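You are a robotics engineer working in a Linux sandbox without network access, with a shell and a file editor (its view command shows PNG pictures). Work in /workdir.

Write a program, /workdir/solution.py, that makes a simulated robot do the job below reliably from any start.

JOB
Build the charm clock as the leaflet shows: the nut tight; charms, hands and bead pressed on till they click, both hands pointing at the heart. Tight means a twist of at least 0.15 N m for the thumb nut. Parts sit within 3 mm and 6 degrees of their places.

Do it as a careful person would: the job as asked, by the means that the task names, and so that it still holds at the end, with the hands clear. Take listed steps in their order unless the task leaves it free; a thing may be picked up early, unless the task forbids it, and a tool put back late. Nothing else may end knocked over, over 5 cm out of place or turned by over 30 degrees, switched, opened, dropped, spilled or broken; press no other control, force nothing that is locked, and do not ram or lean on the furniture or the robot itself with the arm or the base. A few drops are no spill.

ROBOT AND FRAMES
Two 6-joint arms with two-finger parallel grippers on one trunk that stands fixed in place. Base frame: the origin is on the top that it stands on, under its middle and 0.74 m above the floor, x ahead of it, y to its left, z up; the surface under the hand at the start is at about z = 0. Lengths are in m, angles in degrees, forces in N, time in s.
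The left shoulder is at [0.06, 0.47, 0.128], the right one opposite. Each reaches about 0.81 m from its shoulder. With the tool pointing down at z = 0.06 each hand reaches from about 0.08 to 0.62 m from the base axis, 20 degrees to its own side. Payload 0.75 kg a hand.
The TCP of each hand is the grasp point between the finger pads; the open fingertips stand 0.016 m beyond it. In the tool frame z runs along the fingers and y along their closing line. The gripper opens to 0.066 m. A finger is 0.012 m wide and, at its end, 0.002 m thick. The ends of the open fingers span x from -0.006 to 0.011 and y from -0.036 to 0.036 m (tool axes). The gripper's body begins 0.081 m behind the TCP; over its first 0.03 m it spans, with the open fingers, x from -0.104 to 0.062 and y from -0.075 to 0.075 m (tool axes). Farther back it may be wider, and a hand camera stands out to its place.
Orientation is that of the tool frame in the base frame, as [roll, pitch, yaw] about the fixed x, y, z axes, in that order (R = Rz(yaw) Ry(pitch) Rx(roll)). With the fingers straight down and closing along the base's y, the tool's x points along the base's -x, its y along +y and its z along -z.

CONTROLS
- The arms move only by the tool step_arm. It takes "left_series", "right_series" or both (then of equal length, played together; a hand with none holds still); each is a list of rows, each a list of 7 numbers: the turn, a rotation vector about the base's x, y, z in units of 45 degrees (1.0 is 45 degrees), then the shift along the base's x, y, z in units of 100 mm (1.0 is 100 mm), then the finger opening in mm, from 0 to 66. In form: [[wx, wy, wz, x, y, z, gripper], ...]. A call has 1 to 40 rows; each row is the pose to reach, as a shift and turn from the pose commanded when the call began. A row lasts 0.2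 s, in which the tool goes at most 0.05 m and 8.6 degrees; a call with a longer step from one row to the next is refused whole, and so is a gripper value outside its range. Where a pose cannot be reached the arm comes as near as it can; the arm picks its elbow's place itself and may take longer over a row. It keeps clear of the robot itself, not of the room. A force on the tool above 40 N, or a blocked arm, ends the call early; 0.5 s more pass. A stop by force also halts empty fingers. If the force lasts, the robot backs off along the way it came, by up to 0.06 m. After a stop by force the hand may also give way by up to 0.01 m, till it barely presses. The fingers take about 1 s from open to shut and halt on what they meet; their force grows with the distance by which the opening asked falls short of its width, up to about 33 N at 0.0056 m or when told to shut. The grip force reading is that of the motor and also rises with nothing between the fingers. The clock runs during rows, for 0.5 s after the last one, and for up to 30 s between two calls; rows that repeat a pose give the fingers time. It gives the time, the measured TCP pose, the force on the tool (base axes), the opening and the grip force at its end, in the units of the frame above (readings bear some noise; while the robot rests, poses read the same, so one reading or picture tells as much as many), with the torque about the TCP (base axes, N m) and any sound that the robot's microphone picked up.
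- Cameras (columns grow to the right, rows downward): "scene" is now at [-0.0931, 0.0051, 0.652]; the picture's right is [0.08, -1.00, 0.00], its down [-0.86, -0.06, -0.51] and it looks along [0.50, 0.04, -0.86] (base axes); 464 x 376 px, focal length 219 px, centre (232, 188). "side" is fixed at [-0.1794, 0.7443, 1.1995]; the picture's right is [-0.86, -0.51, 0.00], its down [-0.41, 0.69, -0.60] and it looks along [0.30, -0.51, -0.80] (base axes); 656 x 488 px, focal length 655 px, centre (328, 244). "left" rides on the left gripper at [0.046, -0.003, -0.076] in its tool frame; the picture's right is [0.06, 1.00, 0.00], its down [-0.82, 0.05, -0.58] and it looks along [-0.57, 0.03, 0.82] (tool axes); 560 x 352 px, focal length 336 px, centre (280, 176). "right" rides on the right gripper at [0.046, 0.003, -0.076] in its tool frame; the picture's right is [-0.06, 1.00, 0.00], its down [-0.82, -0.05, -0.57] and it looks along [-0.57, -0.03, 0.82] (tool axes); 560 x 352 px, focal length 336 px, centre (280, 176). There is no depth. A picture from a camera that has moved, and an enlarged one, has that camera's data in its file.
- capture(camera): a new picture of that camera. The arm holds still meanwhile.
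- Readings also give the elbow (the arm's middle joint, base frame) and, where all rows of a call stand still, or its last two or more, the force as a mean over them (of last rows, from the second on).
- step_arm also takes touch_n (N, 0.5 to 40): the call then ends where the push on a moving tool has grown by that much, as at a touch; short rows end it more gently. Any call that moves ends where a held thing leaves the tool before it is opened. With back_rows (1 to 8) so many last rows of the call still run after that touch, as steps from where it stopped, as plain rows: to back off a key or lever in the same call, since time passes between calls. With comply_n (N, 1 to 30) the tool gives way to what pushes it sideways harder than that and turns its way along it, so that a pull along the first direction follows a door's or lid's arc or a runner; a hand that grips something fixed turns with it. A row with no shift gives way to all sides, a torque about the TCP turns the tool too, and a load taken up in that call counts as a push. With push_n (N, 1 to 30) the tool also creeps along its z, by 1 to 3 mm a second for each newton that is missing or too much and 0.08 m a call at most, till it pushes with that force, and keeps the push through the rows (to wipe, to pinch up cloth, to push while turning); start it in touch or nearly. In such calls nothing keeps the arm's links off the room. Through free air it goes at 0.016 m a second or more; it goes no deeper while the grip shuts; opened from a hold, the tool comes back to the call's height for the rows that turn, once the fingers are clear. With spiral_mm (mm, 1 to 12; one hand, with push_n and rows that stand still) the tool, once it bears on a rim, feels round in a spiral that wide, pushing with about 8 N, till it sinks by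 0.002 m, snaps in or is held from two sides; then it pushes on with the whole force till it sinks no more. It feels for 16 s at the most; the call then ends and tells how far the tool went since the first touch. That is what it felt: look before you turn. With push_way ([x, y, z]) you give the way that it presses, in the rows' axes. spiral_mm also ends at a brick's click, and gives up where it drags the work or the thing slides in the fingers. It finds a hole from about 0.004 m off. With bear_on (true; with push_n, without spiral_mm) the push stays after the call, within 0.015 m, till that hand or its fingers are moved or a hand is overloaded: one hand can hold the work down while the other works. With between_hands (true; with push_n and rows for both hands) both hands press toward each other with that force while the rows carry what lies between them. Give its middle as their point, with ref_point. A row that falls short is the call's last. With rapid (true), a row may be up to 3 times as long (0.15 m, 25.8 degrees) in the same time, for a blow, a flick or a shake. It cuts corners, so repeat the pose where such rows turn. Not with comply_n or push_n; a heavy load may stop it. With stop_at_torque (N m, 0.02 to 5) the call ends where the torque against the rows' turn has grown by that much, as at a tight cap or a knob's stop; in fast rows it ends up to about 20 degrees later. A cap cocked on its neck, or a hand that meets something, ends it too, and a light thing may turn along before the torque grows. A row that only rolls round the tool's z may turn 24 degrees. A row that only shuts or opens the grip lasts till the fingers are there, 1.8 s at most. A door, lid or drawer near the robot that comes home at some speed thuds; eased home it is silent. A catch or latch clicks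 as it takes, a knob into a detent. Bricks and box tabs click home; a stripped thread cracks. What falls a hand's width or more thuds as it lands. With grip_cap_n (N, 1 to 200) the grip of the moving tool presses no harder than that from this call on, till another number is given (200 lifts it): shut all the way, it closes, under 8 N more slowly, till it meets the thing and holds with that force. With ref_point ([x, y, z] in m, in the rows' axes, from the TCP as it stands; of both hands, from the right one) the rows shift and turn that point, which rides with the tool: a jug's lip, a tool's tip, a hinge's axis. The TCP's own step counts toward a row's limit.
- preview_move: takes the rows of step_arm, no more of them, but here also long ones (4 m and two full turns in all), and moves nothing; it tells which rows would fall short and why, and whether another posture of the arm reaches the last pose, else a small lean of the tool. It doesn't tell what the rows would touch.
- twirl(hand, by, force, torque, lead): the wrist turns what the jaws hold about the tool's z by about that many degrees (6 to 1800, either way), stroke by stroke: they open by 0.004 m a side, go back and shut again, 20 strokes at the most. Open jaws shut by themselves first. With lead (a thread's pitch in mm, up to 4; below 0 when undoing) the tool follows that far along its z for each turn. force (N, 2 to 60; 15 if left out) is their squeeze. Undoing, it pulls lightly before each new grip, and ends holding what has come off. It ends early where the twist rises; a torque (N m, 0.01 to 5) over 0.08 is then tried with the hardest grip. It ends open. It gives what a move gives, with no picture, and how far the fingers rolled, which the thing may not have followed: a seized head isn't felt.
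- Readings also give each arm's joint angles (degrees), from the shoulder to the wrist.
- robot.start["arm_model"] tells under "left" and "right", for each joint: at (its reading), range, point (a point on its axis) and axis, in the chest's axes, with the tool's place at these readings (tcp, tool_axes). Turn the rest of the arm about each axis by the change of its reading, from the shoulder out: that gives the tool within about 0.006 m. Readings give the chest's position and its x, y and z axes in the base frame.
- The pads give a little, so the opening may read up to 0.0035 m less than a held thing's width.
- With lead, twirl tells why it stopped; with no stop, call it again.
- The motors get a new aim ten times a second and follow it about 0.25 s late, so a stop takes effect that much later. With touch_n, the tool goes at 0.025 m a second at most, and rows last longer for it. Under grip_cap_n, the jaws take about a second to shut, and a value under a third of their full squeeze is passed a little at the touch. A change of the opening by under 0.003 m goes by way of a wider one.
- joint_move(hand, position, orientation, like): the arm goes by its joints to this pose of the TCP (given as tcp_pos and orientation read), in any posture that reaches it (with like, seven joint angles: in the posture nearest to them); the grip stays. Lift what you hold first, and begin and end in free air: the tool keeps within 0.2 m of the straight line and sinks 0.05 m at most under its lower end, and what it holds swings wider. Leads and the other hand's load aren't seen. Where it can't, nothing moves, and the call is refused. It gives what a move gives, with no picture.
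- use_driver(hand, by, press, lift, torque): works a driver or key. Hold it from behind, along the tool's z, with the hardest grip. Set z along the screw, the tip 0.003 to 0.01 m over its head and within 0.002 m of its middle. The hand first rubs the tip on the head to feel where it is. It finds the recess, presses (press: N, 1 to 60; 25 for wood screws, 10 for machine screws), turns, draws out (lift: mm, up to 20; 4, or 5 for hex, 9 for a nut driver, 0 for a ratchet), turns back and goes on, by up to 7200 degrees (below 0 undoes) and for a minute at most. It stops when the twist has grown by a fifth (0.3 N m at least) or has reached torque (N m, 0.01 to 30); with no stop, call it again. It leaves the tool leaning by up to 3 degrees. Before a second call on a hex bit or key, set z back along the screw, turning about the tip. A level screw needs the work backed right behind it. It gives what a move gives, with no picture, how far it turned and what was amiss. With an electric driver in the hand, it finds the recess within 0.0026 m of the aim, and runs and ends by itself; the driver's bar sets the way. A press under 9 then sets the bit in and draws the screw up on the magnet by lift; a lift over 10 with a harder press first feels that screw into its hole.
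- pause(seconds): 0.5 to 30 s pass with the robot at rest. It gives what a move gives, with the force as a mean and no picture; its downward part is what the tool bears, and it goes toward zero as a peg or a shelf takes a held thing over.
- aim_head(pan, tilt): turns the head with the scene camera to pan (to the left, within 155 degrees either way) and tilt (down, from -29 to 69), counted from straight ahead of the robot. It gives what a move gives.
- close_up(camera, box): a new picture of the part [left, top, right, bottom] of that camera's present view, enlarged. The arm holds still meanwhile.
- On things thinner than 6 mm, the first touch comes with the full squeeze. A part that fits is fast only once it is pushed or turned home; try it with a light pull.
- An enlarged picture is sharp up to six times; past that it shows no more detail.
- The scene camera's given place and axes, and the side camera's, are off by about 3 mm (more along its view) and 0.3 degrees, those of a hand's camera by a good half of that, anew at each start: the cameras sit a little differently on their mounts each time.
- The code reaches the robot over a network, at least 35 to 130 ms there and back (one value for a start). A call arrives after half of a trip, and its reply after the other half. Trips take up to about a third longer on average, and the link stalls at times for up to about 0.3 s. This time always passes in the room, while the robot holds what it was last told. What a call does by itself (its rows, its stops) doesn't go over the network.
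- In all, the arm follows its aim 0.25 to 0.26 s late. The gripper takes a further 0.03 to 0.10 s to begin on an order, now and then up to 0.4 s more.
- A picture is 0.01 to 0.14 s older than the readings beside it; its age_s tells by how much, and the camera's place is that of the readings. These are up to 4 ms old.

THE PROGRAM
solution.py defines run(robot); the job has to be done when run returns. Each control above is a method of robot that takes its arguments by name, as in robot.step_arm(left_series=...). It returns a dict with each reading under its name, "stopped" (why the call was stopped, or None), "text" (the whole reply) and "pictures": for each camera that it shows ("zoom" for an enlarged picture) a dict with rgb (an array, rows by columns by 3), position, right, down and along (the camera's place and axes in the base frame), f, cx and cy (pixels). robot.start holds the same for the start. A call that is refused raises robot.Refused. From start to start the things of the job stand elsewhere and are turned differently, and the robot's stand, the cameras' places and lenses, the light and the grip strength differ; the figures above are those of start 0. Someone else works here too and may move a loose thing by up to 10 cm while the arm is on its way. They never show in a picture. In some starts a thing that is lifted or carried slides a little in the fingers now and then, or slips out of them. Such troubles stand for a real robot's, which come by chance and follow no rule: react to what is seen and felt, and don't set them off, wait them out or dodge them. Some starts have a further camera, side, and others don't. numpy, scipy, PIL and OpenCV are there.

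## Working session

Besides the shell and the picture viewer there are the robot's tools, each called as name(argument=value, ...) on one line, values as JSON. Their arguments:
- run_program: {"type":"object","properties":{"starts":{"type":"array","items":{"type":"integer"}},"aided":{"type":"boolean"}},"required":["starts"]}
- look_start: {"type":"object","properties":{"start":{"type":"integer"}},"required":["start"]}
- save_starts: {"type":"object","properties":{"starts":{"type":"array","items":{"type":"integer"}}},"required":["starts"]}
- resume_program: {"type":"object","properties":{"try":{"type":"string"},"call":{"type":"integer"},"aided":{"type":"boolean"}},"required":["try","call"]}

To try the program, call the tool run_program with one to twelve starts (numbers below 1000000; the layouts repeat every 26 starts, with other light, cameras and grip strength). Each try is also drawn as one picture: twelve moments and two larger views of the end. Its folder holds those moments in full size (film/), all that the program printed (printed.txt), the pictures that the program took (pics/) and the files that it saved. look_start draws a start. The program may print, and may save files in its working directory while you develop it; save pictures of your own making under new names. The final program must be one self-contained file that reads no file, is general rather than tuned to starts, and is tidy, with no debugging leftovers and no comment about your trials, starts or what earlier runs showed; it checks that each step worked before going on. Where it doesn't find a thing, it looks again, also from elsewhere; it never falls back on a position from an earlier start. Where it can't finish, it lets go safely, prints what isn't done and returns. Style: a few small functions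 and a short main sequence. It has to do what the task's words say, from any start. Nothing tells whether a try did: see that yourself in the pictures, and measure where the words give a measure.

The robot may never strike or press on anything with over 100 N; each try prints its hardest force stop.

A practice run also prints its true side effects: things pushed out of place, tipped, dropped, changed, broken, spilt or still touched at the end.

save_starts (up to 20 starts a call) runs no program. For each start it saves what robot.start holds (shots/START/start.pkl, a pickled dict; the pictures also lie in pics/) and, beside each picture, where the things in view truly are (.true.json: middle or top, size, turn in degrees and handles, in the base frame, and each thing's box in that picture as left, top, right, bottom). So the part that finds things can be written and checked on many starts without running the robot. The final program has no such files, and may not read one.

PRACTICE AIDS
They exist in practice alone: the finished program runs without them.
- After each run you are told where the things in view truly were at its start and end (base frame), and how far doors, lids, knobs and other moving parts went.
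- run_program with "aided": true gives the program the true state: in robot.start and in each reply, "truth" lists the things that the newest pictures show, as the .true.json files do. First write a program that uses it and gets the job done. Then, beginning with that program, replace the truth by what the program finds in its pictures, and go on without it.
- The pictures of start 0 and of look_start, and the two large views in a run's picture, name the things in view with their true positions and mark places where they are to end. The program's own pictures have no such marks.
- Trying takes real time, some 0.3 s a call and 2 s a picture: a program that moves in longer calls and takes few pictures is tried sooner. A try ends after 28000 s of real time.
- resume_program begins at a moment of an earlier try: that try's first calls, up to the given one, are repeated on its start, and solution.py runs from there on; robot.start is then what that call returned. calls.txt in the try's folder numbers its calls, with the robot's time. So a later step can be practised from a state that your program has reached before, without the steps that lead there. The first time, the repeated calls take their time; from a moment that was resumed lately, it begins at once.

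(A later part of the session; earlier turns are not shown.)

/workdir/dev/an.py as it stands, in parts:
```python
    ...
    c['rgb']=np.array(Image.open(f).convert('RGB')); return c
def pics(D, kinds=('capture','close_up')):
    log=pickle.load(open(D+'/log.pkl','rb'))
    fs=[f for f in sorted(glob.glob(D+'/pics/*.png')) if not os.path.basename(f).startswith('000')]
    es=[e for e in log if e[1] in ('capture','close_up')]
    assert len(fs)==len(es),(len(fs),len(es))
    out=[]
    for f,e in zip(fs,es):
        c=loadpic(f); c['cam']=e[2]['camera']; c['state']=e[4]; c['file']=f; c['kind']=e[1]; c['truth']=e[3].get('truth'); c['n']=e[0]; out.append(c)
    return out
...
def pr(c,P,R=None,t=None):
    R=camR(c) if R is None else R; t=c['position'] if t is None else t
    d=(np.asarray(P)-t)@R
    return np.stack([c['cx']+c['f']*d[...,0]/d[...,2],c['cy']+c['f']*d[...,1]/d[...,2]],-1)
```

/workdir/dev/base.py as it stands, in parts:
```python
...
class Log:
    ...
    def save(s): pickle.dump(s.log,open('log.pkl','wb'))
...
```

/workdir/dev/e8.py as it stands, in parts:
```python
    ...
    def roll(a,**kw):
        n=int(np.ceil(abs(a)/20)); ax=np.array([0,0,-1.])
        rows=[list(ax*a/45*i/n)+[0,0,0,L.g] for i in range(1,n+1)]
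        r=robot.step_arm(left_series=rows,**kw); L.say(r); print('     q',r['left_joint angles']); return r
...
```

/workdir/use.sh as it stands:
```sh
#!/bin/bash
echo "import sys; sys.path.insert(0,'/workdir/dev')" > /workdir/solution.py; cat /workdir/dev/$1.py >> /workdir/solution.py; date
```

View /tmp/m.png

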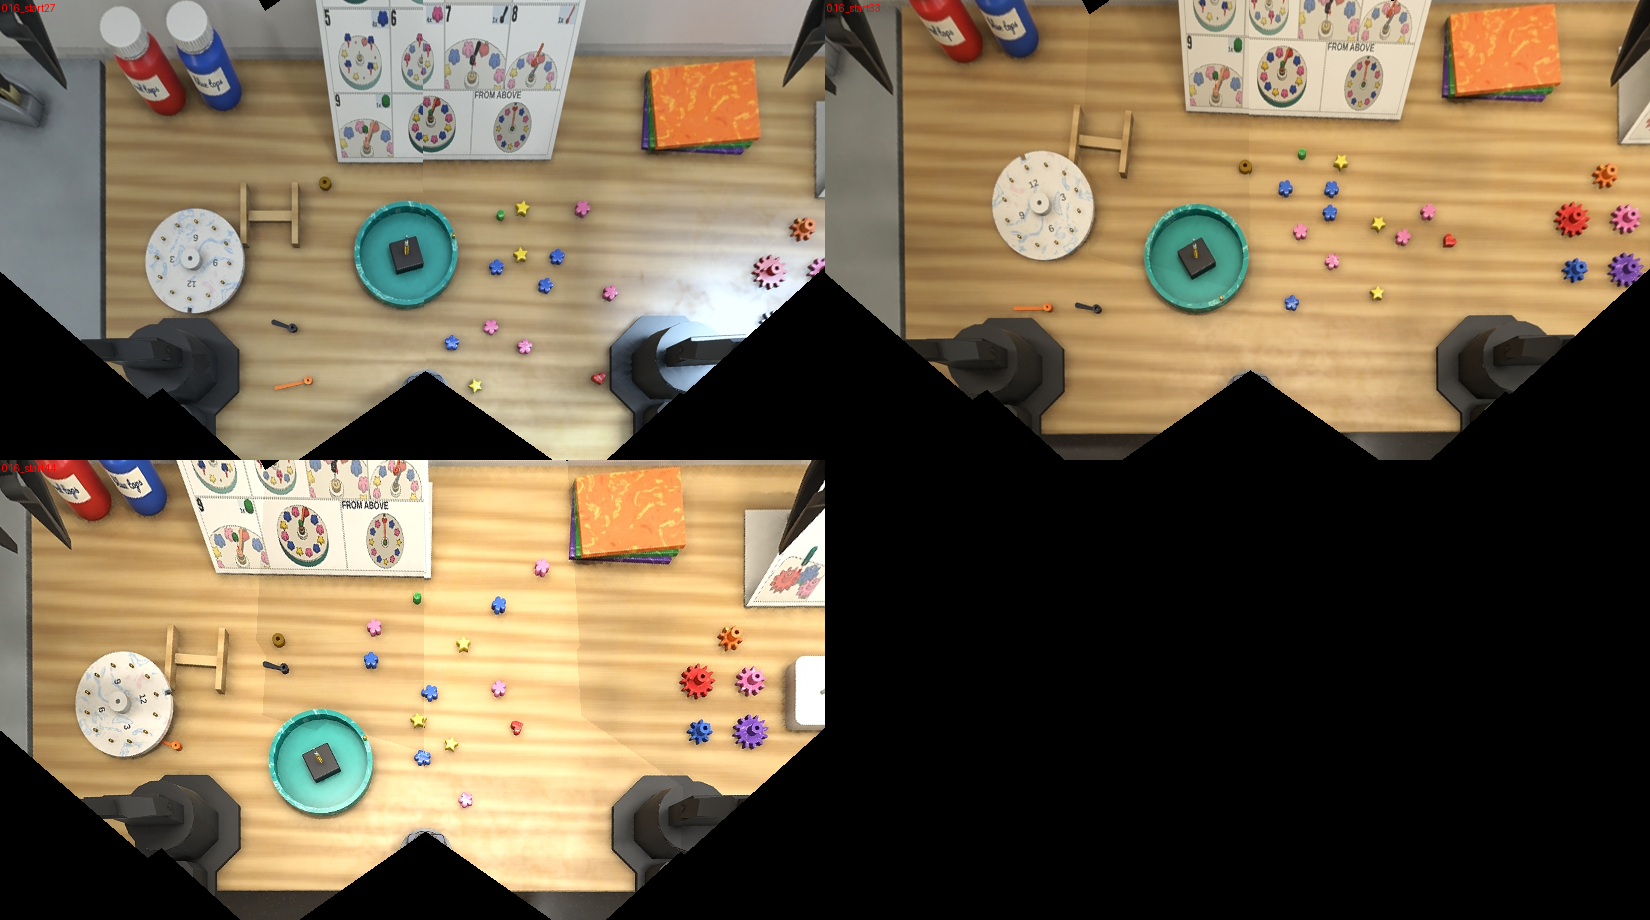

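```bash
cd /workdir; mkdir -p src; cat > src/a_geometry.py <<'EOF'
"""Builds the charm clock: dial, thumb nut, twelve charms, two hands and the bead.

The head camera finds the parts roughly. The hand cameras then fit 3D models to
the outlines of the part and of the clock, and the arm corrects until they agree.
Lengths are in m and angles in degrees; poses are 4 x 4 matrices in the base frame.
"""
import itertools

import cv2
import numpy as np
from scipy.spatial.transform import Rotation

MM = 0.001


class Trouble(Exception):
    """A step did not work."""


# ---------------------------------------------------------------- poses

def pose(rotation=np.eye(3), position=(0, 0, 0)):
    T = np.eye(4)
    T[:3, :3], T[:3, 3] = rotation, position
    return T


def turn(degrees):
    return Rotation.from_rotvec(degrees, degrees=True).as_matrix()


def turn_of(R):
    return Rotation.from_matrix(R).as_rotvec(degrees=True)


def level(x, y, z=0.0, yaw=0.0):
    return pose(turn([0, 0, yaw]), (x, y, z))


def nudged(T, shift=(0, 0, 0), degrees=(0, 0, 0)):
    """T shifted, and turned about its own origin, in the base axes."""
    return pose(turn(degrees) @ T[:3, :3], T[:3, 3] + shift)


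def gap(goal, T):
    """The shift and turn that take T to goal."""
    return goal[:3, 3] - T[:3, 3], turn_of(goal[:3, :3] @ T[:3, :3].T)


def carry(T, points):
    return np.asarray(points) @ T[:3, :3].T + T[:3, 3]


def wrap(angle, period=360.0):
    return (angle + period / 2) % period - period / 2


def bearing(vector):
    return np.degrees(np.arctan2(vector[1], vector[0]))


def polar(radius, angle):
    return np.stack([radius * np.cos(np.radians(angle)), radius * np.sin(np.radians(angle))], -1)


def yaw_of(T):
    return bearing(T[:2, 0])


def tilt_of(T):
    return np.degrees(np.arccos(np.clip(T[2, 2], -1, 1)))


def righting(T):
    """The smallest turn that sets T's z axis upright."""
    axis = np.cross(T[:3, 2], [0, 0, 1])
    return axis / max(norm(axis), 1e-9) * tilt_of(T)


inv, norm = np.linalg.inv, np.linalg.norm


EOF
cat > src/c_vision.py <<'EOF'
# ---------------------------------------------------------------- fitting models to pictures

# How much a pixel looks like each colour, from its shares of red, green and blue
# and its brightness. Each rises by about 1 from the surroundings to the thing.
LIKENESS = {
    "blue": lambda r, g, b, v: (b - np.maximum(r, g)) / 0.14,
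    "pink": lambda r, g, b, v: np.minimum(r - g, 2.5 * (b - g)) / 0.14,
    "red": lambda r, g, b, v: (r - np.maximum(g, b)) / 0.22,
    "yellow": lambda r, g, b, v: np.minimum(2 * g - r - b, r - b) / 0.16,
    "brass": lambda r, g, b, v: (np.minimum(r, g) - b) / 0.13,
    "orange": lambda r, g, b, v: (r - g) / 0.12,
    "green": lambda r, g, b, v: (g - np.maximum(r, b)) / 0.16,
    "teal": lambda r, g, b, v: (np.minimum(g, b) - r) / 0.14,
    "black": lambda r, g, b, v: -np.log(r * v + 0.05) / 0.6,
    "white": lambda r, g, b, v: np.log(np.minimum(np.minimum(r, g), b) * v + 0.05) / 0.3,
}


def likeness(rgb, colour):
    total = rgb.sum(-1) + 0.08
    return LIKENESS[colour](*np.moveaxis(rgb + 0.08 / 3, -1, 0) / total, total)


class View:
    """A picture and the pose of the camera that took it."""

    def __init__(self, picture, correction=np.eye(4), blockers=()):
        axes = np.stack([picture[k] for k in ("right", "down", "along")], 1)
        self.pose = correction @ pose(Rotation.from_matrix(axes).as_matrix(), picture["position"])
        self.rgb = cv2.GaussianBlur(picture["rgb"].astype(np.float32) / 255, (0, 0), 0.7)
        self.f, self.centre = picture["f"], np.array([picture["cx"], picture["cy"]]) - 0.5
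        self.size = np.array(self.rgb.shape[1::-1])
        self.blockers = list(blockers)
        self.maps = {}

    def local(self, points):
        return (np.asarray(points) - self.pose[:3, 3]) @ self.pose[:3, :3]

    def project(self, points):
        p = self.local(points)
        return self.centre + self.f * p[..., :2] / np.maximum(p[..., 2:], 0.005)

    def on_level(self, pixel, z):
        ray = self.pose[:3, :3] @ np.r_[(pixel - self.centre) / self.f, 1]
        return self.pose[:3, 3] + ray * (z - self.pose[2, 3]) / min(ray[2], -0.05)

    def shows(self, pixels, margin=0):
        return np.all((pixels >= margin) & (pixels <= self.size - 1 - margin), -1)

    def scale(self, point):
        """Pixels per metre at that point."""
        return self.f / max(self.local(point)[2], 0.03)

    def likeness(self, colour):
        if colour not in self.maps:
            self.maps[colour] = likeness(self.rgb, colour).astype(np.float32)
        return self.maps[colour]


def sample(image, pixels):
    pixels = pixels.astype(np.float32)
    return cv2.remap(image, pixels[..., 0], pixels[..., 1], cv2.INTER_LINEAR, borderMode=cv2.BORDER_REPLICATE)


def paint(canvas, view, solid, T, value, grow=0):
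    """Draws the solid's image."""
    rings = np.round(np.clip(view.project(carry(T, solid.rings)), -9000, 9000) * 16).astype(np.int32)
    if solid.convex:
        shapes = [cv2.convexHull(rings.reshape(-1, 2))]
    else:
        ahead = np.roll(rings, -1, 1)
        shapes = [*rings, *np.stack([rings[0], ahead[0], ahead[1], rings[1]], 1)]
    for shape in shapes:
        cv2.fillPoly(canvas, [shape], value, cv2.LINE_8, 4)
        if grow:
            cv2.polylines(canvas, [shape], True, value, 2 * grow, cv2.LINE_8, 4)


def outline(view, solids, T):
    """The visible outline: points of the model, their outward normals in the picture, and colours."""
    eye = carry(inv(T), view.pose[:3, 3])
    solids = sorted(solids, key=lambda s: (round(s.rings[0, 0, 2], 4), -norm(s.middle - eye)))
    labels = np.zeros(view.size[::-1], np.uint8)
    for k, solid in enumerate(solids, 1):
        paint(labels, view, solid, T, k)
    for solid, where in view.blockers:
        paint(labels, view, solid, where, 255, grow=4)
    colours = np.array([""] + [s.colour for s in solids] + [""] * (255 - len(solids)))
    found = [(np.zeros((0, 3)), np.zeros((0, 2)), colours[:0])]
    for k, solid in enumerate(solids, 1):
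        if not solid.colour:
            continue
        points, along, outward = solid.rim(eye)
        pixels, ahead, out = (view.project(carry(T, points + 1e-4 * d)) for d in (0, along, outward))
        normals = (ahead - pixels)[:, ::-1] * [1, -1]
        normals *= np.sign(np.sum(normals * (out - pixels), 1))[:, None] / (norm(normals, axis=1)[:, None] + 1e-12)
        keep = view.shows(pixels, 5) & (view.local(carry(T, points))[:, 2] > 0.02)
        points, pixels, normals = points[keep], pixels[keep], normals[keep]
        inner, outer = (labels[tuple(np.round(pixels + d * normals).astype(int).T[::-1])] for d in (-1.5, 2.5))
        keep = (colours[inner] == solid.colour) & (outer < k) & (colours[outer] != solid.colour)
        found.append((points[keep], normals[keep], colours[np.full(keep.sum(), k)]))
    return [np.concatenate(column) for column in zip(*found)]


def edge_offsets(view, pixels, normals, colours, reach):
    """How far along each normal the colour's edge lies (pixels), and how clear it is (0 to 1)."""
    step = max(0.5, reach / 16)
    ticks = np.arange(-reach, reach + step / 2, step)
    line = pixels[:, None] + normals[:, None] * ticks[:, None]
    out = normals[:, None]
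    fall = np.zeros(line.shape[:2])
    for colour in set(colours):
        mine, span = colours == colour, max(2.5, 1.5 * step)
        image = view.likeness(colour)
        fall[mine] = sample(image, (line - span * out)[mine]) - sample(image, (line + span * out)[mine])
    clear = np.clip(fall * 1.6, 0, 1) * view.shows(line, 2)
    sharp = norm(sample(view.rgb, line - 1.2 * step * out) - sample(view.rgb, line + 1.2 * step * out), axis=-1)
    score = clear * (sharp + 0.01) * np.exp(-0.5 * (ticks / reach) ** 2)
    best, rows = np.clip(score.argmax(1), 1, len(ticks) - 2), np.arange(len(pixels))
    before, peak, after = (score[rows, best + i] for i in (-1, 0, 1))
    fine = np.clip(0.5 * (after - before) / np.maximum(2 * peak - before - after, 1e-9), -1, 1)
    return ticks[best] + fine * step, clear[rows, best] * (peak >= np.maximum(before, after))


def slide(view, solids, T, reach):
    """Slides the model across the picture to where its outline matches best. Gives the pose and a score."""
    points, normals, colours = outline(view, solids, T)
    if len(points) < 10:
        return T, 0.0
    keep = slice(None, None, 1 + len(points) // 250)
    points, normals, colours = carry(T, points[keep]), normals[keep], colours[keep]
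    scale = view.scale(points.mean(0))
    step = max(1.0, reach * scale / 10)
    ticks = np.arange(-reach * scale, reach * scale + 0.1, step)
    shifts = np.stack(np.meshgrid(ticks, ticks), -1).reshape(-1, 1, 2)
    score = np.zeros(len(shifts))
    for colour in set(colours):
        mine = colours == colour
        pixels, out = view.project(points[mine]) + shifts, normals[mine] * max(2.0, step)
        fall = sample(view.likeness(colour), pixels - out) - sample(view.likeness(colour), pixels + out)
        score += np.clip(fall, -0.3, 1).sum(1) / len(points)
    best = np.argmax(score * (1 - 0.1 * (norm(shifts[:, 0], axis=1) / (reach * scale)) ** 2))
    return nudged(T, view.pose[:3, :2] @ shifts[best, 0] / scale), score[best]


def fit(views, solids, T, reach, slack, prior=None):
    """Moves the model until its outline lies on the edges in the pictures.

    slack tells how far it may well be from prior: x, y, z and three turns.
    Gives the pose and the share of the outline that found its edge.
    """
    prior = T if prior is None else prior
    stiffness = np.diag(1 / np.square(slack))
    share = 0.0
    for stage in (1, 0.6, 0.35, 0.2, 0.1, 0.1):
        rows = []
        for view in views:
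            points, normals, colours = outline(view, solids, T)
            if len(points) < 5:
                continue
            points = carry(T, points)
            pixels, scale = view.project(points), view.scale(points.mean(0))
            span = max(reach * stage * scale, 0.7 * MM * scale, 3.0)
            offsets, clear = edge_offsets(view, pixels, normals, colours, span)
            moves = [carry(nudged(T, x[:3], x[3:]) @ inv(T), points) for x in np.diag([1e-5] * 3 + [0.01] * 3)]
            slopes = np.sum((view.project(np.array(moves)) - pixels) * normals, -1).T / ([1e-5] * 3 + [0.01] * 3)
            noise = np.hypot(0.5, 0.15 * MM * scale) * np.sqrt(max(1, len(points) / 80))
            rows.append(np.c_[slopes, offsets, clear, np.full((len(points), 2), [max(span / 4, 0.8), noise])])
        if not rows:
            return T, 0.0
        rows = np.vstack(rows)
        slopes, (offsets, clear, spread, noise) = rows[:, :6], rows[:, 6:].T
        x = np.zeros(6)
        for softness in (3, 2, 1, 1, 1):
            weights = clear / (1 + ((offsets - slopes @ x) / (spread * softness)) ** 2) ** 2 / noise ** 2
            x = np.linalg.solve(slopes.T * weights @ slopes + stiffness,
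                                slopes.T * weights @ offsets + stiffness @ np.r_[gap(prior, T)])
        T = nudged(T, x[:3], x[3:])
        share = np.mean((clear > 0.3) & (np.abs(offsets - slopes @ x) < 1.8 * spread))
    return T, share


EOF
cat > src/b_models.py <<'EOF'
# ---------------------------------------------------------------- shapes of the parts

class Solid:
    """A flat shape (mm, anticlockwise) drawn upward through levels of (height, scale)."""

    def __init__(self, colour, shape, levels, at=np.eye(4), convex=True, spacing=1.0):
        self.colour, self.convex = colour, convex
        self.rings = carry(at, np.array([np.c_[shape * s, np.full(len(shape), z)] for z, s in levels]) * MM)
        self.middle = self.rings.mean((0, 1))
        ring, ahead = self.rings, np.roll(self.rings, -1, 1)
        sides = np.cross(ahead[:-1] - ring[1:], ahead[1:] - ring[:-1])
        sides /= norm(sides, axis=-1, keepdims=True)
        lid = np.broadcast_to(at[:3, 2], (1, len(shape), 3))
        faces = np.concatenate([-lid, sides, lid])
        start, end, one, other = (np.concatenate(pair).reshape(-1, 3) for pair in (
            (ring, ring[:-1]), (ahead, ring[1:]), (faces[:-1], sides), (faces[1:], np.roll(sides, 1, 1))))
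        counts = np.maximum(1, np.round(norm(end - start, axis=1) / (spacing * MM))).astype(int)
        edge = np.repeat(np.arange(len(counts)), counts)
        share = np.concatenate([(np.arange(n) + 0.5) / n for n in counts])[:, None]
        self.points = start[edge] + (end - start)[edge] * share
        self.along = ((end - start) / norm(end - start, axis=1, keepdims=True))[edge]
        self.faces = one[edge], other[edge]

    def rim(self, eye):
        """The points where the surface turns away from the eye, with their tangents and normals."""
        one, other = self.faces
        sight = eye - self.points
        keep = np.sum(one * sight, 1) * np.sum(other * sight, 1) < 0
        return self.points[keep], self.along[keep], (one + other)[keep]


def disc(radius, sides=32):
    return polar(radius, np.arange(sides) * 360 / sides)


def mirrored(half):
    """The shape whose upper half, from the +x axis round to the -x axis, is given."""
    half = np.array(half, float)
    return np.vstack([half, half[-2:0:-1] * [1, -1]])


def five_fold(angles, radii):
    """The shape with these radii from a tip (0 degrees) to the next valley (36 degrees)."""
    angles, radii = np.r_[angles, 72 - np.array(angles[-2:0:-1])], np.r_[radii, radii[-2:0:-1]]
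    return np.vstack([polar(radii, angles + 72 * k) for k in range(5)])


EOF
cat > dev/build.py <<'EOF'
import glob
s=''.join(open(f).read() for f in sorted(glob.glob('/workdir/src/[a-z]_*.py')))
open('/workdir/dev/clock.py','w').write(s.rstrip()+'\n')
EOF
cat >> dev/an.py <<'EOF'
def overlay(view, items, k=2, crop=None):
    import clock as C
    im=cv2.resize((np.clip(view.rgb,0,1)*255).astype(np.uint8),None,fx=k,fy=k,interpolation=cv2.INTER_CUBIC)
    for solids,T,col in items:
        P,n,c=C.outline(view,solids,T)
        for u in view.project(C.carry(T,P)):
            cv2.circle(im,tuple(np.round(((u+0.5)*k-0.5)*16).astype(int)),14,col,-1,cv2.LINE_AA,4)
    return im
def sheet(ims,cols,out='/tmp/m.png',labels=None):
    h=max(i.shape[0] for i in ims); w=max(i.shape[1] for i in ims); rows=(len(ims)+cols-1)//cols
    M=np.zeros((rows*h,cols*w,3),np.uint8)
    for k,i in enumerate(ims):
        i=np.ascontiguousarray(i)
        if labels: cv2.putText(i,str(labels[k]),(3,14),0,0.45,(255,0,0),1,cv2.LINE_AA)
        M[k//cols*h:k//cols*h+i.shape[0],k%cols*w:k%cols*w+i.shape[1]]=i
    Image.fromarray(M).save(out)
EOF
python3 dev/build.py; cat > /tmp/a.py <<'EOF'
import sys; sys.path.insert(0,'/workdir/dev')
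from an import *
from clock import *
import time
ps=[c for c in pics('/workdir/runs/006_start0') if c['kind']=='close_up'][:9]
def dial(R=75,pr_=2.5,ph=6,ch=0.8):
    S=[Solid('white',disc(100,96),[(0,1),(6,1)],spacing=4),Solid('',disc(18),[(6,1),(16,1)])]
    for k in range(12): S.append(Solid('brass',disc(pr_,16),[(6,1),(6+ph-ch,1),(6+ph,1-ch/pr_)],at=level(*polar(R*MM,30*k))))
    return S
S=dial(); ims=[]; Ts=[]; V=[]
for c in ps:
    v=View(c); t=time.time()
    T,sc=slide(v,S,level(0.426,0.399,0,199),0.02)
    T,sh=fit([v],S,T,0.008,[.02,.02,.02,5,5,5]); Ts.append(T); V.append(v)
    print(sc,sh,T[:3,3],turn_of(T[:3,:3]@level(0,0,0,199)[:3,:3].T),time.time()-t)
    ims.append(overlay(v,[(S,T,(255,0,0))]))
sheet([ims[2],ims[8]],1)
def calib(make,x0,V,Ts,steps,iters=3,fixed=None):
    x=np.array(x0,float)
    for it in range(iters):
        S=make(*x); data=[]
        for k,v in enumerate(V):
            Ts[k],sh=fit([v],S,Ts[k],0.001,[.02,.02,.02,5,5,5])
            P,n,c=outline(v,S,Ts[k]); u=v.project(carry(Ts[k],P)); o,cl=edge_offsets(v,u,n,c,4)
            allP=np.vstack([s.rings.reshape(-1,3) for s in S])
            j=np.argsort(np.linalg.norm(P[:,None]-allP[None],axis=2),1)[:,0]
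            data.append((P,n,u+n*o[:,None],cl,j,allP))
        def res(y):
            allQ=np.vstack([s.rings.reshape(-1,3) for s in make(*y[:len(x)])]); out=[]
            for k,(P,n,tg,cl,j,allP) in enumerate(data):
                d=y[len(x)+6*k:][:6]; T=nudged(Ts[k],d[:3]*MM,d[3:])
                out.append(np.sum((V[k].project(carry(T,P+allQ[j]-allP[j]))-tg)*n,1)*cl)
            out.append((y[:len(x)]-x0)/steps)
            return np.concatenate(out)
        s=least_squares(res,np.r_[x,np.zeros(6*len(V))],loss='cauchy',f_scale=0.6,max_nfev=8)
        x=s.x[:len(x)]
        for k in range(len(V)):
            d=s.x[len(x)+6*k:][:6]; Ts[k]=nudged(Ts[k],d[:3]*MM,d[3:])
        print(x.round(2),np.median(np.abs(s.fun)))
    return x
calib(dial,[75,2.5,6,.8],V,Ts,[2,1,1,.5])
EOF
python3 /tmp/a.py; sed -n '/^def calib/,/return x/p' /tmp/a.py > dev/calib.py; sed -i '1i from an import *\nfrom clock import *' dev/calib.py
```

```text
0.8895347714424133 0.7990074441687345 [0.4183 0.3849 0.0008] [-2.2641  1.7424 -1.3983] 0.08788800239562988
0.6424467414617538 0.7994722955145118 [0.4201 0.3851 0.0048] [-4.1732  0.5316 -1.5075] 0.08209395408630371
0.8905090093612671 0.7178899082568807 [ 0.4203  0.3968 -0.0046] [-0.5022  1.6302 -0.1576] 0.0840463638305664
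0.7897698134183884 0.7858942065491183 [ 0.421   0.3903 -0.0008] [-2.3718  1.8013 -1.39  ] 0.0819547176361084
0.8167022466659546 0.7528868360277137 [0.4189 0.3873 0.0045] [-2.0675  1.2126 -1.2377] 0.08370137214660645
0.6712236553430557 0.7517401392111369 [0.4189 0.3918 0.0057] [-2.1061  0.5238 -1.4276] 0.08368134498596191
0.4597918689250946 0.7368421052631579 [0.4217 0.3975 0.0078] [-3.9534  0.0218 -1.821 ] 0.08930277824401855
0.7180333882570267 0.6987704918032787 [0.4278 0.3926 0.0101] [-2.7931 -1.3559 -0.7733] 0.08718729019165039
0.7019350975751877 0.5021459227467812 [ 0.4221  0.3906 -0.0013] [-0.2836  1.0471 -0.2664] 0.07668542861938477
[74.1   2.87  5.87  0.88] 0.13028165386151364
[74.01  2.93  5.81  0.8 ] 0.10380546317067196
[74.    2.93  5.81  0.8 ] 0.08908526677064821
```

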